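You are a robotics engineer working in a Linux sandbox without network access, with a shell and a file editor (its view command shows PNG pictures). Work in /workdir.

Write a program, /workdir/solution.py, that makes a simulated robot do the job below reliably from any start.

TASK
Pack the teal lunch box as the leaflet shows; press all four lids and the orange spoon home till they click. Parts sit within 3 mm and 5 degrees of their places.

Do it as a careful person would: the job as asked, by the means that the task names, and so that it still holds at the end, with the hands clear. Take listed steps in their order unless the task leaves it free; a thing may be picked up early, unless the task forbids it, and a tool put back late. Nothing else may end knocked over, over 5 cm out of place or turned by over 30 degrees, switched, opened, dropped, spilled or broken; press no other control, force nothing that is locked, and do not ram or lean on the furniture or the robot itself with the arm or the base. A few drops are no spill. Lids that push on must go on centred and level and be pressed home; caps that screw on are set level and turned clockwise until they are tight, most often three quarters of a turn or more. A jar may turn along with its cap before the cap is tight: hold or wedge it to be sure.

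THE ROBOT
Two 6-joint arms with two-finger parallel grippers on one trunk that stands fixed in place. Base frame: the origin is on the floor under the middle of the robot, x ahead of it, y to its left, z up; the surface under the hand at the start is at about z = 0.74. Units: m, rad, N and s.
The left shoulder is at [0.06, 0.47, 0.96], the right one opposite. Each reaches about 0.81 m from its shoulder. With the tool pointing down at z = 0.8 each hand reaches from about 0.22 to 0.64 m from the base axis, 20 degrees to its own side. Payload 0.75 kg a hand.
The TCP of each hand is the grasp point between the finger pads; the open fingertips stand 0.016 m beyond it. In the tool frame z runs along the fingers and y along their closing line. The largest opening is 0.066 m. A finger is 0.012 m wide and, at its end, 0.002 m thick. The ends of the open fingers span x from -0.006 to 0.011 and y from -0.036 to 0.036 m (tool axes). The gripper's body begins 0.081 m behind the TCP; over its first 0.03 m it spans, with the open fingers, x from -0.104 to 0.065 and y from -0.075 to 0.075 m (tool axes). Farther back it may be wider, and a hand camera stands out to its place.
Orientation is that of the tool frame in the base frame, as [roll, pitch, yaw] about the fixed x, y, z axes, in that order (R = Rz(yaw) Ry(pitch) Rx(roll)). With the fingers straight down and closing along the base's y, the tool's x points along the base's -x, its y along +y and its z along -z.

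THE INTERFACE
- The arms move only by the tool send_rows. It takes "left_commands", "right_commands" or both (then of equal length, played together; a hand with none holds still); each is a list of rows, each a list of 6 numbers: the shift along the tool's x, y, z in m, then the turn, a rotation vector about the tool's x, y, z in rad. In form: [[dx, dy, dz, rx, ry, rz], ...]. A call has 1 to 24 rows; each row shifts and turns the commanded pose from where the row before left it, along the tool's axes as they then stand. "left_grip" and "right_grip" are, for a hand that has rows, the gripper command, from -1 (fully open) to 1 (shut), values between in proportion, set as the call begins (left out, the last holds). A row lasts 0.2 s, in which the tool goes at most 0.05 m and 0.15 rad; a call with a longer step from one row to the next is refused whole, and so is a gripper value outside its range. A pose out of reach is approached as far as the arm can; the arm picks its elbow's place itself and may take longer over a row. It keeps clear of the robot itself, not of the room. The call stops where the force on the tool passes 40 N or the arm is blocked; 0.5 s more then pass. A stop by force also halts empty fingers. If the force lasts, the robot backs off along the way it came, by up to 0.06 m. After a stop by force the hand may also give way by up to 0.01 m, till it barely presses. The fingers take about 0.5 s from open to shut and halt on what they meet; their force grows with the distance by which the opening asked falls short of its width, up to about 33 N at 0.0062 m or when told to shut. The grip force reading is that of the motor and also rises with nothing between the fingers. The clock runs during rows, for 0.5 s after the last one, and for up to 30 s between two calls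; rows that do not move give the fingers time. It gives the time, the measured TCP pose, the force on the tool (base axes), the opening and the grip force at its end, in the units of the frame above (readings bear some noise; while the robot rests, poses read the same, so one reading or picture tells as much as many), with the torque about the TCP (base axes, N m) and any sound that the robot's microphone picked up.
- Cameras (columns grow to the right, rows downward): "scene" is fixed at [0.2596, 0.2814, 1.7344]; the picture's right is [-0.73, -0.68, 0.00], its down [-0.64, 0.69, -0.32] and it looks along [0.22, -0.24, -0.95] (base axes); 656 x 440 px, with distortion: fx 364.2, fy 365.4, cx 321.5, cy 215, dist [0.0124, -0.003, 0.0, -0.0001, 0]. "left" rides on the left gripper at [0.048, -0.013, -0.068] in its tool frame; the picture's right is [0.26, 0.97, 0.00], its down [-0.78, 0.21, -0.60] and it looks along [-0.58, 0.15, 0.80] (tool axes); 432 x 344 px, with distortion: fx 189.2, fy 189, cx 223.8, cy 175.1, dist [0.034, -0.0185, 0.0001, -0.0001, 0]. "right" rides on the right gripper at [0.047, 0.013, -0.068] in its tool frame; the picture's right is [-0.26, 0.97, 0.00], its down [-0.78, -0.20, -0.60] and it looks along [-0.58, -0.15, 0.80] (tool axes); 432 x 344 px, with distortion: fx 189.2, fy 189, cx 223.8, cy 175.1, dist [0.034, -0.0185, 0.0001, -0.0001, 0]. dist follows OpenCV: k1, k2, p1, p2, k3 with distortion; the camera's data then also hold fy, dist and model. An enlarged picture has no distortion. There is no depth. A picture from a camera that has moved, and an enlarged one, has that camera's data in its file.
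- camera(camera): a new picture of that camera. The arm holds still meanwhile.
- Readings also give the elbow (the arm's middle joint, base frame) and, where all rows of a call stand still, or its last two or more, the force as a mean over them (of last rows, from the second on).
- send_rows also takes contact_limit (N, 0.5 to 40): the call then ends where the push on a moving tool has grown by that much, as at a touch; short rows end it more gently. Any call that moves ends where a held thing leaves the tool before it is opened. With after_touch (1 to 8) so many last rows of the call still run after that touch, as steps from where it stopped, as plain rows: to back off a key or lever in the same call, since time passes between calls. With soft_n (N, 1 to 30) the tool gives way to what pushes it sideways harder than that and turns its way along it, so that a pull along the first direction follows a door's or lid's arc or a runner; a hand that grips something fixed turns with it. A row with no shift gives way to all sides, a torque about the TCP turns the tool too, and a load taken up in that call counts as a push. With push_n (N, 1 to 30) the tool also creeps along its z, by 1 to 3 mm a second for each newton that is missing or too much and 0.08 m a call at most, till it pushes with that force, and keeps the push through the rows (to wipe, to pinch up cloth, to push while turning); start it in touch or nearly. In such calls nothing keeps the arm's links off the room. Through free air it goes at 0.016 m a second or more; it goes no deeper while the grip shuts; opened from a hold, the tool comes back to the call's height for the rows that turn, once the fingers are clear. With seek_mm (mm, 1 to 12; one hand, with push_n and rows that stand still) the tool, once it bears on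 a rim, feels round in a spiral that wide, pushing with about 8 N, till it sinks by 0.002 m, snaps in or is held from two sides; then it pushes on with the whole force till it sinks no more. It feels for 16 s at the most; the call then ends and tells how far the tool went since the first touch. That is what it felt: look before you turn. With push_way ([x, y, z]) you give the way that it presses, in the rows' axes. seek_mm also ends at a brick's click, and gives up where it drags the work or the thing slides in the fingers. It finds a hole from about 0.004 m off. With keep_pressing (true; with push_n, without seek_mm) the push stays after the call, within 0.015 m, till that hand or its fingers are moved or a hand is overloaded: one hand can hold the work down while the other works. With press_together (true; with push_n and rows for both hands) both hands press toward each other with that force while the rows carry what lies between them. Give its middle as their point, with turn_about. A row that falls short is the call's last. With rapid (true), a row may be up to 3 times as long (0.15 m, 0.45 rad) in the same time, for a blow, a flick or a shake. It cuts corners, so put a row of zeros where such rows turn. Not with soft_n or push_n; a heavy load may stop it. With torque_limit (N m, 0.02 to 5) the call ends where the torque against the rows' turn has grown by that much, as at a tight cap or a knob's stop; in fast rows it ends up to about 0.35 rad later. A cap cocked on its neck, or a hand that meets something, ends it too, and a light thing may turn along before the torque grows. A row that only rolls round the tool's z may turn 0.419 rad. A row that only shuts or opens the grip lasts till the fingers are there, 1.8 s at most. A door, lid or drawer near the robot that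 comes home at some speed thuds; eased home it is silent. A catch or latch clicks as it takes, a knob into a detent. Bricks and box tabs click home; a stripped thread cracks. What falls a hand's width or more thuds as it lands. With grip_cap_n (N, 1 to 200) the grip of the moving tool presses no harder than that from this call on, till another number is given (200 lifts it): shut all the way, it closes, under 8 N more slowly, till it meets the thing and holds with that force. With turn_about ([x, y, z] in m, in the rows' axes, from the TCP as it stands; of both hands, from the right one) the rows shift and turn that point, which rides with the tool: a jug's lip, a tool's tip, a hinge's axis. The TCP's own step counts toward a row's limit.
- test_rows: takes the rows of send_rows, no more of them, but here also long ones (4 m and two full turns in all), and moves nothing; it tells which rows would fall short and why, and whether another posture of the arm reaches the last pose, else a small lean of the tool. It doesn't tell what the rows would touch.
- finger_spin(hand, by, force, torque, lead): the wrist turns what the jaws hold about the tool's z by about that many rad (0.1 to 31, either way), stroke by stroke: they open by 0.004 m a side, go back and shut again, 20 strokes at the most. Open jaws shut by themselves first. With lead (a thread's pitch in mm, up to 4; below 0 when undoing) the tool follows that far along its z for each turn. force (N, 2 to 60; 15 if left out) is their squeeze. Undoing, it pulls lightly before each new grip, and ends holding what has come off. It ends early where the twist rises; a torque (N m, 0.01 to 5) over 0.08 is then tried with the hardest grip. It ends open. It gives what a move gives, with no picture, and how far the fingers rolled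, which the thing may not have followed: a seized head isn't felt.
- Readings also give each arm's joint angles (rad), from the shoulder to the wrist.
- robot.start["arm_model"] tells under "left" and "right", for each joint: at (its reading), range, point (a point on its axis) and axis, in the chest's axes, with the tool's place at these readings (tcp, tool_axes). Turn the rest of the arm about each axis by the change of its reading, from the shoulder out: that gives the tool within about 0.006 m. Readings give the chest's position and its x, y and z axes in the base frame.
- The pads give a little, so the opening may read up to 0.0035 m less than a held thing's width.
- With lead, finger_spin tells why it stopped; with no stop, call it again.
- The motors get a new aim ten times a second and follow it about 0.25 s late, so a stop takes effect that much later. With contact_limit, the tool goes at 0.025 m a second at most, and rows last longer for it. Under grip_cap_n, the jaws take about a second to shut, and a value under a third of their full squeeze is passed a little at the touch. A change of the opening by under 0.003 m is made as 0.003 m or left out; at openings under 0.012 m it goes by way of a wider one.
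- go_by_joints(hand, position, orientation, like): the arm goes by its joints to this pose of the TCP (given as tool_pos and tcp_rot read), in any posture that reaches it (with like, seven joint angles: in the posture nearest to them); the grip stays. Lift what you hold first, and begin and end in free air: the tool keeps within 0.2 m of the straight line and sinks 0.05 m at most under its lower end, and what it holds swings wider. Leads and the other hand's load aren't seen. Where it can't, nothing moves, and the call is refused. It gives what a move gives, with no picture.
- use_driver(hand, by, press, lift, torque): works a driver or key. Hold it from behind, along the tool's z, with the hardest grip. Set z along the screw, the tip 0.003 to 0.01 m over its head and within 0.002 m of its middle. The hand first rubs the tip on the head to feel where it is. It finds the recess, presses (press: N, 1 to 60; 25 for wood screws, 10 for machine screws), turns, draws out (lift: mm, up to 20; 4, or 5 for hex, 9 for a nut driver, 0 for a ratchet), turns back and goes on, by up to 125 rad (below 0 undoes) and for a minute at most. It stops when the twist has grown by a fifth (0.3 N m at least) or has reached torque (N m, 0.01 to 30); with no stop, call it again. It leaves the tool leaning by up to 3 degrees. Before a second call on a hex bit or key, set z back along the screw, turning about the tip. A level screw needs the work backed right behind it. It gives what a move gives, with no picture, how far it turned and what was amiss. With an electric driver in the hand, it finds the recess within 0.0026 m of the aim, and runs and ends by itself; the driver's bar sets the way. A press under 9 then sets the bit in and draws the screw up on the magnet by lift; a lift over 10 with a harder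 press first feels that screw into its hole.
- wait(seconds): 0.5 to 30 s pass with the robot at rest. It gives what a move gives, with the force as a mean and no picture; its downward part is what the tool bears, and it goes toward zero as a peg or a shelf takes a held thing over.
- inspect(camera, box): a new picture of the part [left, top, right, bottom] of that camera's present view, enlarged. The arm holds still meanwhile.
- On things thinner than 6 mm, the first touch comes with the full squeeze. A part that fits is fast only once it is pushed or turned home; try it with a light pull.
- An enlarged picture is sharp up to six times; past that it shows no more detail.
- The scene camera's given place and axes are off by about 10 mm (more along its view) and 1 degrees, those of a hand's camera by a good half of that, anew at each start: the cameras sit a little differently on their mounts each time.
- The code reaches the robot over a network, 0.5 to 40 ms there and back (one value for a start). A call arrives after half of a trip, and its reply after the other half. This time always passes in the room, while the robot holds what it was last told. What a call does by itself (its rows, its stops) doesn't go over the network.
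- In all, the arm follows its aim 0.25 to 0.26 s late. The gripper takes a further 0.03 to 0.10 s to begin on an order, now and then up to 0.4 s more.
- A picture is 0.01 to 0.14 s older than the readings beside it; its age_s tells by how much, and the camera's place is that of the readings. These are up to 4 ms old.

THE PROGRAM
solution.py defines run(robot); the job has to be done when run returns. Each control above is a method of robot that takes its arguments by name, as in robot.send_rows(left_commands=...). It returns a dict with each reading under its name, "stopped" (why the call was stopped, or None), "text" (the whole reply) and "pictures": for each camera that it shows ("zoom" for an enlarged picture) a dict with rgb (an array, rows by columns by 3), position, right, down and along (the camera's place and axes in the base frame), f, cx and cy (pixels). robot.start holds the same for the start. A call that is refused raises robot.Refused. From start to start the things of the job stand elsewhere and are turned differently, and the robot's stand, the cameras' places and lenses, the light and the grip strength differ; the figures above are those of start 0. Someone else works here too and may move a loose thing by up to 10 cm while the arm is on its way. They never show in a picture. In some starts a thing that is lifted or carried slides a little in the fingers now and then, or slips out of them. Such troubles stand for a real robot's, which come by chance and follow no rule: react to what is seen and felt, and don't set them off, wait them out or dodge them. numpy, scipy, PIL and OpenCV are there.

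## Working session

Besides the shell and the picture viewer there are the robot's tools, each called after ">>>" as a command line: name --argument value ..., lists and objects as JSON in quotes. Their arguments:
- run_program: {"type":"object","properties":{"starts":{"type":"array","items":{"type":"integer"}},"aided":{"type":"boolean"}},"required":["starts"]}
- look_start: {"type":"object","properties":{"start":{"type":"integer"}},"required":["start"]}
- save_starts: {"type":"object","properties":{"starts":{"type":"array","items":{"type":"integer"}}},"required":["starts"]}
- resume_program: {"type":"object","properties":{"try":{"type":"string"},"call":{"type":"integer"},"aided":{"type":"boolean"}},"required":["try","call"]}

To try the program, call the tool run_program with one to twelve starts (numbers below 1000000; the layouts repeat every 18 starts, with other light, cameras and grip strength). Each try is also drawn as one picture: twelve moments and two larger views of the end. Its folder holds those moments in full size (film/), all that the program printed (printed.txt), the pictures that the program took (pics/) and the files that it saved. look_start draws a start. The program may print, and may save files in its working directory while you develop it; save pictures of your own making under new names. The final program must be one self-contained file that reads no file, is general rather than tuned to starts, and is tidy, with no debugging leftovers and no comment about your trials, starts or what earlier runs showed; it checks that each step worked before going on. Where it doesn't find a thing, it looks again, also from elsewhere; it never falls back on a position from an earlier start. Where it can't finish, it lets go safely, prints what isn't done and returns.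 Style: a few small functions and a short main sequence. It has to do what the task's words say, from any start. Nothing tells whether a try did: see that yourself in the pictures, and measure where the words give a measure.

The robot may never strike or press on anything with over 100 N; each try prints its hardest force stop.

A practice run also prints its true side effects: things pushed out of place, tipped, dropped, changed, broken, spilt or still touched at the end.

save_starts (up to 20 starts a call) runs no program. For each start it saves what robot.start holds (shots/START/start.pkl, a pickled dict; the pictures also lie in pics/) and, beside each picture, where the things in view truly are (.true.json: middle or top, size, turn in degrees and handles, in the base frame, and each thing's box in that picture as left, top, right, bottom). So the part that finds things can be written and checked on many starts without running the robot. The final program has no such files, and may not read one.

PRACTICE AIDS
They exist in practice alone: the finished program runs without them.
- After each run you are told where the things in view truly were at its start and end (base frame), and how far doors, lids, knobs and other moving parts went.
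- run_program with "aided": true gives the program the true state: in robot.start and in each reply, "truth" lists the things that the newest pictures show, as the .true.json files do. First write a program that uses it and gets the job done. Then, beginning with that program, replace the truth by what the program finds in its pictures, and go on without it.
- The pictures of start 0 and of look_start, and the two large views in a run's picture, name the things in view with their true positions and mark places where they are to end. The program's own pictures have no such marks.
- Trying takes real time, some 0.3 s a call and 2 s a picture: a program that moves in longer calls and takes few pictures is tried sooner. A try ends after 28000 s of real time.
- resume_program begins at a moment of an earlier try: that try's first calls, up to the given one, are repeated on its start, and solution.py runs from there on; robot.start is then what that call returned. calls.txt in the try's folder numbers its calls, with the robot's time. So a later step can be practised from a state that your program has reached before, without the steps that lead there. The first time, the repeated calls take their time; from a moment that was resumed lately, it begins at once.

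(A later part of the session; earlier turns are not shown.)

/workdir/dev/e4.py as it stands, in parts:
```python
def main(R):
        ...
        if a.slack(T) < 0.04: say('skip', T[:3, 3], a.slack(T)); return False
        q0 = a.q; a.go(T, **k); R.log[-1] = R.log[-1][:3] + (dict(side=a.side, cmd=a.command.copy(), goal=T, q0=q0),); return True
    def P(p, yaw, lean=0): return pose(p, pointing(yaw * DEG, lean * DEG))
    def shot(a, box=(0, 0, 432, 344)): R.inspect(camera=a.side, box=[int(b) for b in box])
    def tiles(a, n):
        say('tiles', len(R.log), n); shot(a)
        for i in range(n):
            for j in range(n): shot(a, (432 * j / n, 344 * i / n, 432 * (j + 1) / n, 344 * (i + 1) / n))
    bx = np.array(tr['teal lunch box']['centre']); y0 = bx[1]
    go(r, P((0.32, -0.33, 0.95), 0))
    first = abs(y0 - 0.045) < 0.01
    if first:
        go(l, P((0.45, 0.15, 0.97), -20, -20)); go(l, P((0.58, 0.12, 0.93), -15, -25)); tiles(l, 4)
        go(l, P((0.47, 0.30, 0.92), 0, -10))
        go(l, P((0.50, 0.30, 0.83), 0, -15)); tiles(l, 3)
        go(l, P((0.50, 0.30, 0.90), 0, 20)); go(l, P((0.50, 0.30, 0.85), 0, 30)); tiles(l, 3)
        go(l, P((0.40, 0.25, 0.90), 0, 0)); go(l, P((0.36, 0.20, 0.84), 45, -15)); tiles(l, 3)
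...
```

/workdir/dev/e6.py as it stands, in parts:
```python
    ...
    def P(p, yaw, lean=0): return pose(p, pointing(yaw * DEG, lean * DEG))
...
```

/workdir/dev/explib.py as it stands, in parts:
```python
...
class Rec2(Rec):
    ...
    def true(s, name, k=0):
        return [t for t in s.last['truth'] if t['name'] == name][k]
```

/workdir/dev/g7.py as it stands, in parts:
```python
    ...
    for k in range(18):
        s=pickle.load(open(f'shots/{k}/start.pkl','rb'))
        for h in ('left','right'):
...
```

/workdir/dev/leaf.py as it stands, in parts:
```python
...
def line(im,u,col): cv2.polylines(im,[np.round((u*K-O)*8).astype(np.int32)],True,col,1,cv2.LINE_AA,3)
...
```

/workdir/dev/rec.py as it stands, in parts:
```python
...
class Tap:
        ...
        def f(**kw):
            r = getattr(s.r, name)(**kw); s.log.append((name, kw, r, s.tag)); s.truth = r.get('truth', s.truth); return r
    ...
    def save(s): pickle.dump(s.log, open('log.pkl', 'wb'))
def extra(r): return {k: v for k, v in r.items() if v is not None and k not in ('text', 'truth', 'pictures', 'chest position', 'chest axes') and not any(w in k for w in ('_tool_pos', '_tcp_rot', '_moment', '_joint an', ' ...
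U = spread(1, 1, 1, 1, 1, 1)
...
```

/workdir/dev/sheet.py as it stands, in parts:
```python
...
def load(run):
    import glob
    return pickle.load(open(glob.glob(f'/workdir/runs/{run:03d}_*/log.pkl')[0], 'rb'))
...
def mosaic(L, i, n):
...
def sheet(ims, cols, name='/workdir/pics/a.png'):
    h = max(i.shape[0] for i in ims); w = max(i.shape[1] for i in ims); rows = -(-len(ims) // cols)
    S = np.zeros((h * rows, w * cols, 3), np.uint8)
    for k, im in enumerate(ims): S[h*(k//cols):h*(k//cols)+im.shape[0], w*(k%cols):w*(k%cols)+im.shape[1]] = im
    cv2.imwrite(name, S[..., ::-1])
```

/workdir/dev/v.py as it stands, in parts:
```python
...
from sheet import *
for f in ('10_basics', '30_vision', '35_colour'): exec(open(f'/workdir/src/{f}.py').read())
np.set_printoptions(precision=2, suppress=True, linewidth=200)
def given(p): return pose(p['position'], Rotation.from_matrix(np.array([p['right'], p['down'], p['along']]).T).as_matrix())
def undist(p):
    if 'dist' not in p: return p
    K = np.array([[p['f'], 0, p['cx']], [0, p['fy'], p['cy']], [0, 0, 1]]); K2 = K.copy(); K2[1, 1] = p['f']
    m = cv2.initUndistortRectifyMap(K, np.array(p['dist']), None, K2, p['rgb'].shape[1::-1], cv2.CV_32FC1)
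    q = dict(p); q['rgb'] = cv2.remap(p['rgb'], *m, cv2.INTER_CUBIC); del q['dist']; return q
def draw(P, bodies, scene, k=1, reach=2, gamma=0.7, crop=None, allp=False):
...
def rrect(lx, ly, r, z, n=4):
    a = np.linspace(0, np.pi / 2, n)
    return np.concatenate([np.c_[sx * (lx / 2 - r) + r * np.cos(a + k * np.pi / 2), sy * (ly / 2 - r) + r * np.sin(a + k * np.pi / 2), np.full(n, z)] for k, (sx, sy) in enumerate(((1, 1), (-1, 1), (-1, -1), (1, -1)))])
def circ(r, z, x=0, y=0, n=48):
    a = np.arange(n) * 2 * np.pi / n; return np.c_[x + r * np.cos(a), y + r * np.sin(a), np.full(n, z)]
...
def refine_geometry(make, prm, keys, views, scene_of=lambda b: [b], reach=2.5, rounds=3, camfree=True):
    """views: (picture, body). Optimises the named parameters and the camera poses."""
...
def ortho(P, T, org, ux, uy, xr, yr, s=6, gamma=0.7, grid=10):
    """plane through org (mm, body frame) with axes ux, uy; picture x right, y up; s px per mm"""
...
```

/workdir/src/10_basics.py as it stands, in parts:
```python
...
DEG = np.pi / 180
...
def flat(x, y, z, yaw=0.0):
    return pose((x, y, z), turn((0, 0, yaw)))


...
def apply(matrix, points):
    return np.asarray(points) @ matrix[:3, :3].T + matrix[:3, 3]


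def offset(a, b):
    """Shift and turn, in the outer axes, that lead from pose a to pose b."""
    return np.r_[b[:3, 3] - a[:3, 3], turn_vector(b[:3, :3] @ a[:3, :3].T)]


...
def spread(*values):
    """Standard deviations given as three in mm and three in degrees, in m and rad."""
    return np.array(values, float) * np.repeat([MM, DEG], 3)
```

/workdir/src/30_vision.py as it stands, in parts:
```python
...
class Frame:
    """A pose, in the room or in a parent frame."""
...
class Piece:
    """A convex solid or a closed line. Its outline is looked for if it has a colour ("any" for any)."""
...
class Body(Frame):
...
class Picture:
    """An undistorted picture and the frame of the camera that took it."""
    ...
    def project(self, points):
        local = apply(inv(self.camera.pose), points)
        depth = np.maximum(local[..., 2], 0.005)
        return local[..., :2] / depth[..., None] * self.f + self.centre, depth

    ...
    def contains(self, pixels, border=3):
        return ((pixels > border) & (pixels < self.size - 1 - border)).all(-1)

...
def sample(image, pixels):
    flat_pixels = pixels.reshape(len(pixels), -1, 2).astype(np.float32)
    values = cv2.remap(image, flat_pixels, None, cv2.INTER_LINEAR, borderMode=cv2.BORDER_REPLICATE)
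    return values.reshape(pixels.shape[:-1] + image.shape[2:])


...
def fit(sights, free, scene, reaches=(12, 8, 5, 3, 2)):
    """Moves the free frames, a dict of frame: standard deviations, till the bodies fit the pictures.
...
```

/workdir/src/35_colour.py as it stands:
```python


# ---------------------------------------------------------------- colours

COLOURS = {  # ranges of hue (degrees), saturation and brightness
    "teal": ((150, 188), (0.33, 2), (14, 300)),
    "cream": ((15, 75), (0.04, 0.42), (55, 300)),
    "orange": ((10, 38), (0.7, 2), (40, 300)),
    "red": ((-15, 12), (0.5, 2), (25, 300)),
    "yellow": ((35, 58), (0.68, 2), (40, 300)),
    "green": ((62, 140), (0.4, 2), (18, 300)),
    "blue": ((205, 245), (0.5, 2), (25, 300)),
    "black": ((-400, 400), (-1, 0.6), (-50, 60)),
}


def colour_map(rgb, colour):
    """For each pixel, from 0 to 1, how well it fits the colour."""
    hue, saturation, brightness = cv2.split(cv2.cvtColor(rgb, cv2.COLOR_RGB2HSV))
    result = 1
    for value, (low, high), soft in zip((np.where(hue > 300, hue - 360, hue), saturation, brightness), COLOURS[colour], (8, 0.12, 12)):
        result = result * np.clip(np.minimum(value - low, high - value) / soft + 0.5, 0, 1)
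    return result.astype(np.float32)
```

View /workdir/pics/a.png

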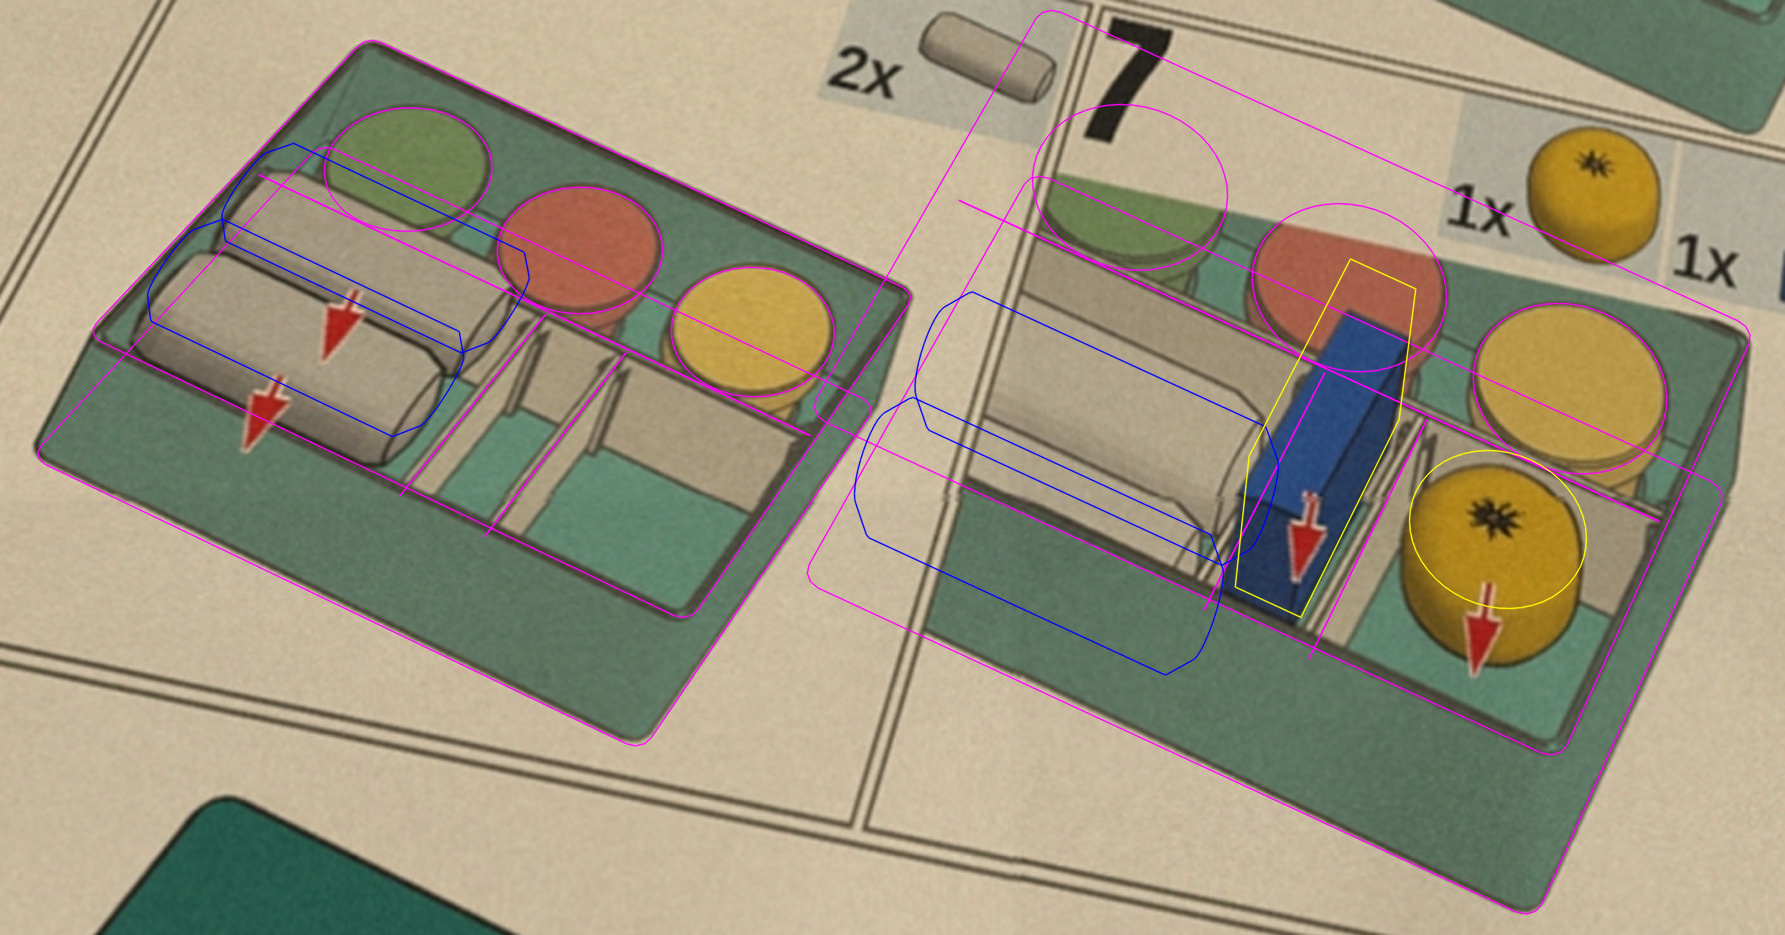

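```bash
cd /workdir
cp src/30_vision.py dev/old_vision.py; cp src/35_colour.py dev/old_colour.py
sed -i "s#for f in ('10_basics', '30_vision', '35_colour'): exec(open(f'/workdir/src/{f}.py').read())#for f in ('src/10_basics', 'dev/old_vision', 'dev/old_colour'): exec(open(f'/workdir/{f}.py').read())#" dev/v.py
cat > dev/g10.py <<'EOF'
from v import *
import v
U=spread(1,1,1,1,1,1)
COLOURS['wood']=((18,42),(0.35,0.85),(25,300)); COLOURS['orange']=((10,34),(0.78,2),(40,300)); COLOURS['yellow']=((37,58),(0.7,2),(40,300))
L=load(8); M=[mosaic(L,i,3) for i in (23,35,47,60)]; P=[Picture(m,Frame(given(m))) for m in M]
def lathe(prof,n=48): return np.vstack([circ(r,z,n=n) for r,z in prof])
def plid(c): return lambda g:[Piece(lathe([(g['lr'],0),(g['lr'],g['lh']-g['lb']),(g['lr']-g['lb'],g['lh'])]),c)]
def pot(c): return lambda g:[Piece(lathe([(g['p0']-g['pb'],0),(g['p0'],g['pb']),(g['p1'],39.3),(g['p1']-.6,40)]),c)]
def man(g): return [Piece(lathe([(g['m%d'%i],z) for i,z in enumerate((0,2,6,12,18,25,31,35,37))]),'orange')]
def ice(g): b=g['ib']; return [Piece(np.vstack([rrect(72-2*e,20-2*e,b-e+.01,z) for e,z in ((b,0),(.3*b,.3*b),(0,b),(0,45-b),(.3*b,45-.3*b),(b,45))]),'blue')]
def bur(g): return [Piece(np.vstack([lathe([(g['b2'],s*52),(g['b1'],s*g['bl1']),(g['b0'],s*g['bl0'])])[:,[2,0,1]]+[0,0,18] for s in (1,-1)]),'any')]
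def board(g): return [Piece(np.vstack([rrect(g['BL'],g['BW'],g['Br'],z,6) for z in (g['Bz0'],g['Bz'])]),'wood')]
g=dict(lr=28.5,lh=11,lb=1,p0=22.5,p1=25,pb=1,ib=3,b0=18,b1=16,b2=12,bl1=49,bl0=44,BL=360,BW=240,Br=14,Bz=8,Bz0=1,**{'m%d'%i:r for i,r in enumerate((12,18,22.5,24.5,25,24.3,21.5,16,10))})
T={'lg':(plid('green'),.492,.303,0),'lr':(plid('red'),.492,.227,0),'ly':(plid('yellow'),.493,.379,0),'pg':(pot('green'),.576,.226,0),'pr':(pot('red'),.577,.378,0),'py':(pot('yellow'),.576,.302,0),
 'man':(man,.408,.235,0),'ice':(ice,.321,.236,0),'b1':(bur,.424,.341,-83),'b2':(bur,.312,.321,120)}
B={k:Body(k,f(g),flat(x,y,.744,a*DEG)) for k,(f,x,y,a) in T.items()}; S=list(B.values())
if __name__=='__main__':
    cams={p.camera:spread(10,10,10,3,3,3) for p in P}
    print(fit([(p,b) for p in P for b in S[:8]],cams,S,(60,40,30,20,12,8,5,5)).values())
    print(fit([(p,b) for p in P for b in S[:8]],{**cams,**{b:spread(.3,.3,0,0,0,.4) for b in S[:8]}},S,(5,5,3)).values())
    for p,m in zip(P,M): print(offset(given(m),p.camera.pose)/U)
    pickle.dump(([p.camera.pose for p in P],{k:b.local for k,b in B.items()}),open('dev/cams8.pkl','wb'))
    for ks,keys in ((('lg','lr','ly'),['lr','lh','lb']),(('pg','pr','py'),['p0','p1','pb']),(('man',),['m%d'%i for i in range(9)]),(('ice',),['ib']),(('b1','b2'),['b0','b1','b2','bl0','bl1'])):
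        for k in ks: refine_geometry(T[k][0],dict(g) if len(ks)>1 else g,keys,[(p,B[k]) for p in P],lambda b:S,reach=4,rounds=2,camfree=False)
    sheet([cv2.resize(draw(p,S,S,1,3),None,fx=.62,fy=.62,interpolation=cv2.INTER_AREA) for p in (P[0],P[2],P[3])]+[ortho(P[3],flat(.45,.3,.74),(0,0,8),(1,0,0),(0,1,0),(-220,180),(-160,160),2,grid=20)],2)
EOF
./p < dev/g10.py
```

```text
dict_values([(np.float64(0.6224256292906178), np.int64(272)), (np.float64(0.32914046121593293), np.int64(157)), (np.float64(0.5912806539509536), np.int64(217)), (np.float64(0.09340659340659341), np.int64(34)), (np.float64(0.4166666666666667), np.int64(120)), (np.float64(0.6351791530944625), np.int64(195)), (np.float64(0.5331125827814569), np.int64(161)), (np.float64(0.3143712574850299), np.int64(105))])
dict_values([(np.float64(0.6407322654462243), np.int64(280)), (np.float64(0.4192872117400419), np.int64(200)), (np.float64(0.6465753424657534), np.int64(236)), (np.float64(0.12637362637362637), np.int64(46)), (np.float64(0.4652777777777778), np.int64(134)), (np.float64(0.739413680781759), np.int64(227)), (np.float64(0.5695364238410596), np.int64(172)), (np.float64(0.33532934131736525), np.int64(112))])
[ 4.99 -3.82  1.89  0.17 -0.07  0.25]
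[ 7.07 -5.76 -2.41  2.45  0.46  1.01]
[ 6.48  0.82  2.73 -0.   -1.13  0.54]
[-1.87  9.91 -5.49 -2.74 -0.19  0.88]
n 408 med 0.257 {'lr': 28.54, 'lh': 10.81, 'lb': 0.8}
n 403 med 0.252 {'lr': 28.54, 'lh': 10.79, 'lb': 0.78}
n 319 med 0.332 {'lr': 28.46, 'lh': 12.19, 'lb': 2.12}
n 319 med 0.319 {'lr': 28.47, 'lh': 12.29, 'lb': 2.24}
n 338 med 0.248 {'lr': 28.48, 'lh': 11.55, 'lb': 1.54}
n 335 med 0.234 {'lr': 28.48, 'lh': 11.57, 'lb': 1.56}
n 62 med 0.205 {'p0': 21.56, 'p1': 25.0, 'pb': 1.05}
n 63 med 0.246 {'p0': 19.93, 'p1': 25.0, 'pb': 1.13}
n 183 med 0.239 {'p0': 22.02, 'p1': 24.96, 'pb': 1.14}
n 190 med 0.226 {'p0': 22.01, 'p1': 24.96, 'pb': 1.07}
n 311 med 0.277 {'p0': 22.45, 'p1': 25.02, 'pb': 1.28}
n 312 med 0.281 {'p0': 22.45, 'p1': 25.02, 'pb': 1.29}
n 345 med 0.578 {'m0': 12.0, 'm1': 18.0, 'm2': 22.6, 'm3': 24.85, 'm4': 25.0, 'm5': 24.19, 'm6': 21.51, 'm7': 16.0, 'm8': 10.0}
n 346 med 0.569 {'m0': 12.0, 'm1': 18.0, 'm2': 22.6, 'm3': 24.87, 'm4': 24.96, 'm5': 24.22, 'm6': 21.51, 'm7': 16.0, 'm8': 10.0}
n 159 med 0.277 {'ib': 3.03}
n 151 med 0.307 {'ib': 3.05}
n 476 med 0.919 {'b0': 17.95, 'b1': 15.61, 'b2': 11.95, 'bl0': 44.42, 'bl1': 49.48}
n 491 med 0.914 {'b0': 17.87, 'b1': 15.5, 'b2': 11.81, 'bl0': 44.55, 'bl1': 49.73}
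n 354 med 0.952 {'b0': 18.08, 'b1': 15.46, 'b2': 11.44, 'bl0': 41.81, 'bl1': 49.2}
n 338 med 0.925 {'b0': 18.12, 'b1': 15.23, 'b2': 10.54, 'bl0': 41.33, 'bl1': 49.51}
```

View /workdir/pics/a.png

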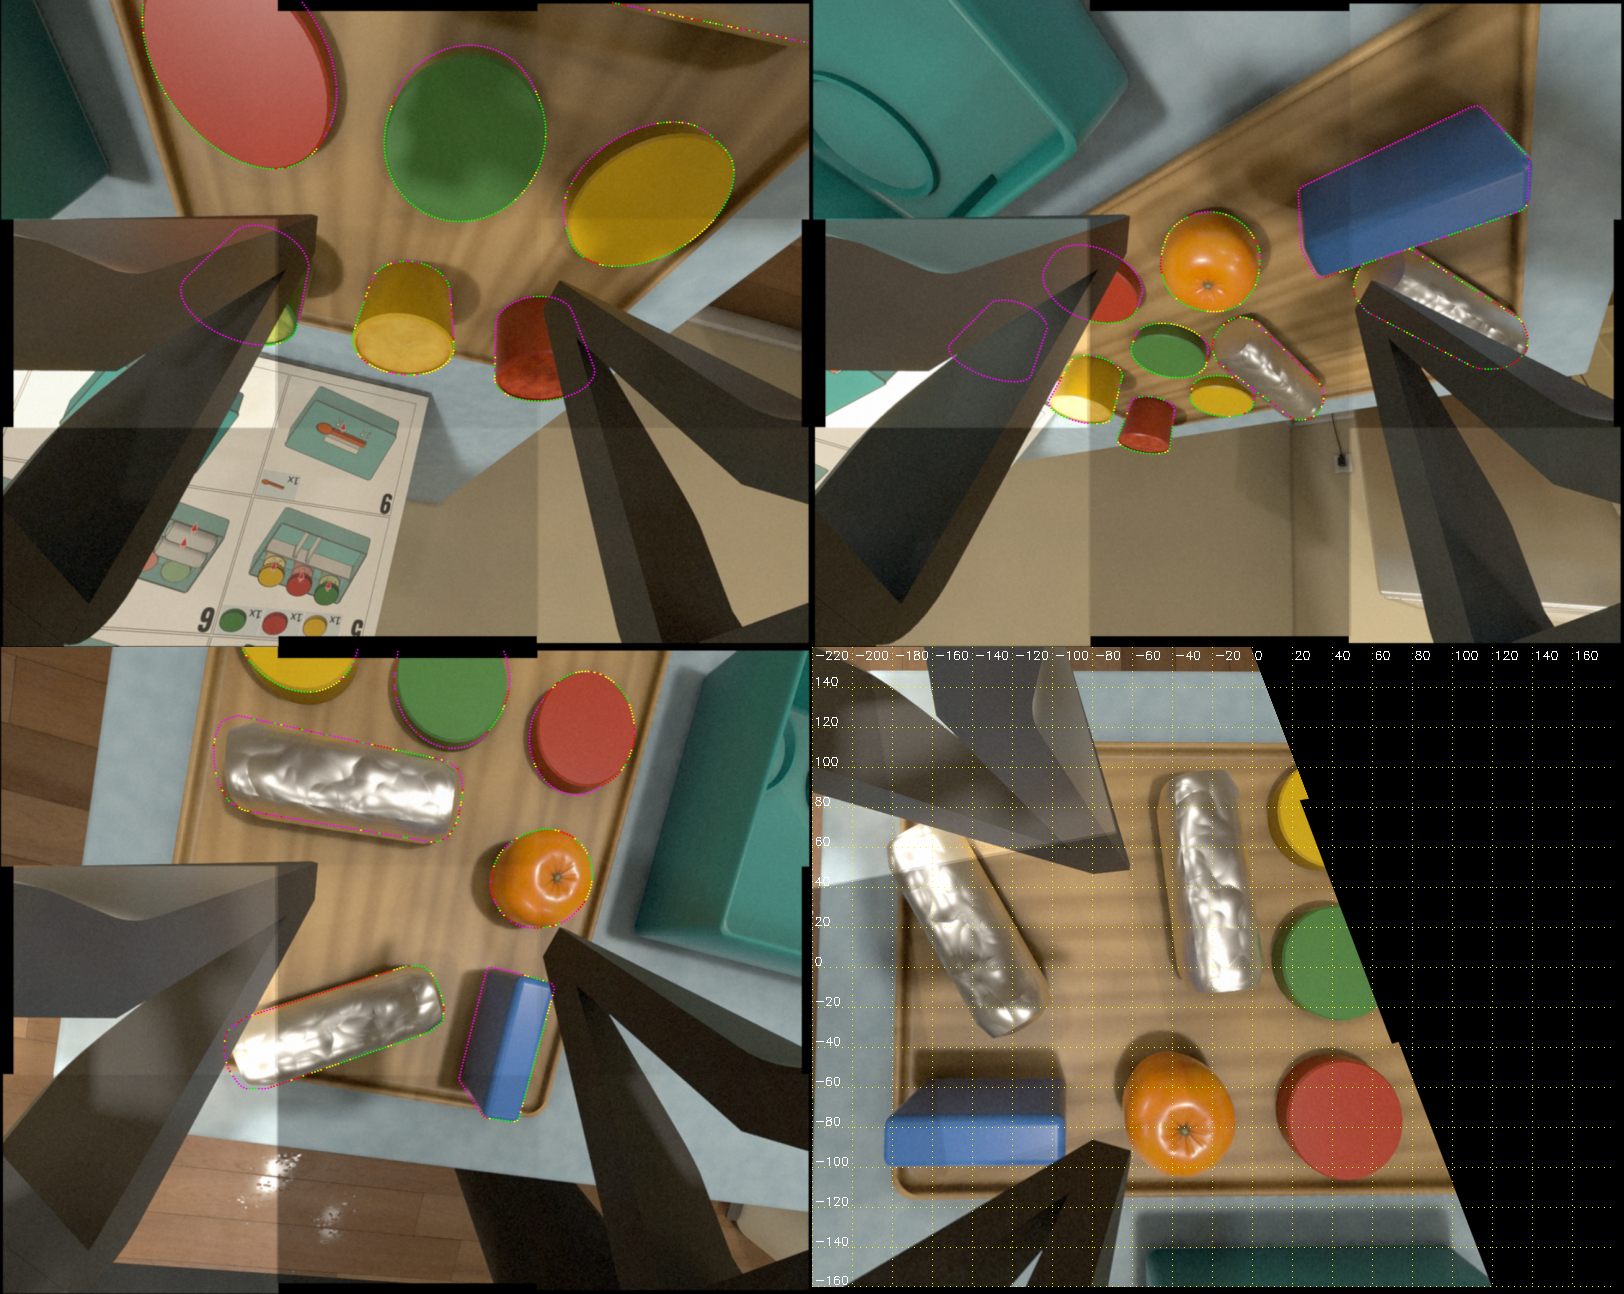

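```bash
cd /workdir; ./p <<'EOF'
from v import *
import json
S={}
def ch(rgb): l=np.log(rgb+8.); return np.stack([l[...,0]-l[...,2],l[...,1]-(l[...,0]+l[...,2])/2],-1)
for k in range(18):
    s=pickle.load(open(f'shots/{k}/start.pkl','rb'))
    for c,p in s['pictures'].items():
        t=json.load(open(f'shots/{k}/pics/000_{c}.true.json'))['things']; im=p['rgb'].astype(float); T={x['name']:x for x in t}
        for x in t:
            if 'box' not in x: continue
            l,tp,r,b=x['box']; 
            if l<3 or tp<3 or r>im.shape[1]-3 or b>im.shape[0]-3 or 'div' in x['name'] or 'spoon' in x['name']: continue
            f=.3 if 'box' in x['name'] else .18; w,h=(r-l)*f,(b-tp)*f; cx,cy=(l+r)/2,(tp+b)/2
            v=np.median(im[int(cy-h):int(cy+h)+1,int(cx-w):int(cx+w)+1].reshape(-1,3),0); S.setdefault(x['name'],[]).append(v)
        P=Picture(undist(p),Frame(given(p)))
        def at(name,pt,lab):
            if name not in T: return
            x=T[name]; u=P.project(apply(flat(*x['centre'][:2],.744,x['yaw']*DEG),[pt]))[0]
            if P.contains(u)[0]: S.setdefault(lab,[]).append(sample(P.rgb,u[None])[0,0])
        at('lunch box lid',(-.09,.115,0),'tray'); at('lunch box lid',(.09,.115,0),'tray')
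        if 'teal lunch box' in T:
            c0=T['teal lunch box']['centre']; u=P.project(np.array([[c0[0]-.17,c0[1],.74]]))[0]
            if P.contains(u)[0]: S.setdefault('table',[]).append(sample(P.rgb,u[None])[0,0])
        if 'mandarin' in T and 'foil burrito' in T:
            c0=T['mandarin']['centre']; u=P.project(np.array([[c0[0]-.05,c0[1]+.04,.744]]))[0]
            if P.contains(u)[0]: S.setdefault('wood',[]).append(sample(P.rgb,u[None])[0,0])
im=np.full((700,1300,3),30,np.uint8); X=lambda c:(int(500+c[0]*290),int(400-c[1]*290))
for a in np.arange(-1.5,2.6,.5): cv2.line(im,X((a,-1)),X((a,1.3)),(70,70,70)); cv2.putText(im,'%.1f'%a,X((a,-.95)),0,.4,(255,255,255)); cv2.line(im,X((-1.7,a)),X((2.7,a)),(70,70,70))
for n,v in S.items():
    v=np.array(v); c=ch(v); m=np.median(c,0); print('%-20s'%n,len(v),m,np.median(abs(c-m),0)*1.5,np.median(v,0))
    for cc,vv in zip(c,v): cv2.circle(im,X(cc),3,tuple(float(z) for z in np.clip(vv*1.3,0,255)),-1)
    cv2.putText(im,n,X(m),0,.4,(255,255,255))
sheet([im],1)
EOF
```

```text
teal lunch box       37 [-0.47  0.31] [0.32 0.17] [ 49. 105.  94.]
green guacamole pot  35 [0.94 0.57] [0.07 0.03] [131. 148.  49.]
red salsa pot        35 [ 1.8  -0.27] [0.17 0.02] [154.  43.  19.]
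yellow queso pot     36 [1.37 0.41] [0.12 0.03] [211.5 163.   50.5]
foil burrito         69 [0.2  0.03] [0.08 0.01] [128. 117. 101.]
blue ice pack        30 [-0.94  0.  ] [0.1  0.04] [ 54.5   93.75 150.5 ]
mandarin             37 [1.67 0.25] [0.19 0.08] [219.  122.   35.5]
green pot lid        37 [0.25 0.67] [0.05 0.04] [ 64. 114.  48.]
red pot lid          38 [ 1.5 -0.4] [0.16 0.02] [172.   50.5  33. ]
yellow pot lid       35 [2.1  0.78] [0.35 0.15] [204. 155.  18.]
lunch box lid        29 [-0.35  0.29] [0.23 0.12] [ 90. 142. 127.]
tray                 81 [0.1  0.03] [0.05 0.02] [101.79 102.13  92.58]
table                40 [-0.09  0.05] [0.06 0.02] [139.49 154.67 154.73]
wood                 38 [0.79 0.11] [0.1  0.03] [135.72 102.13  61.99]
```

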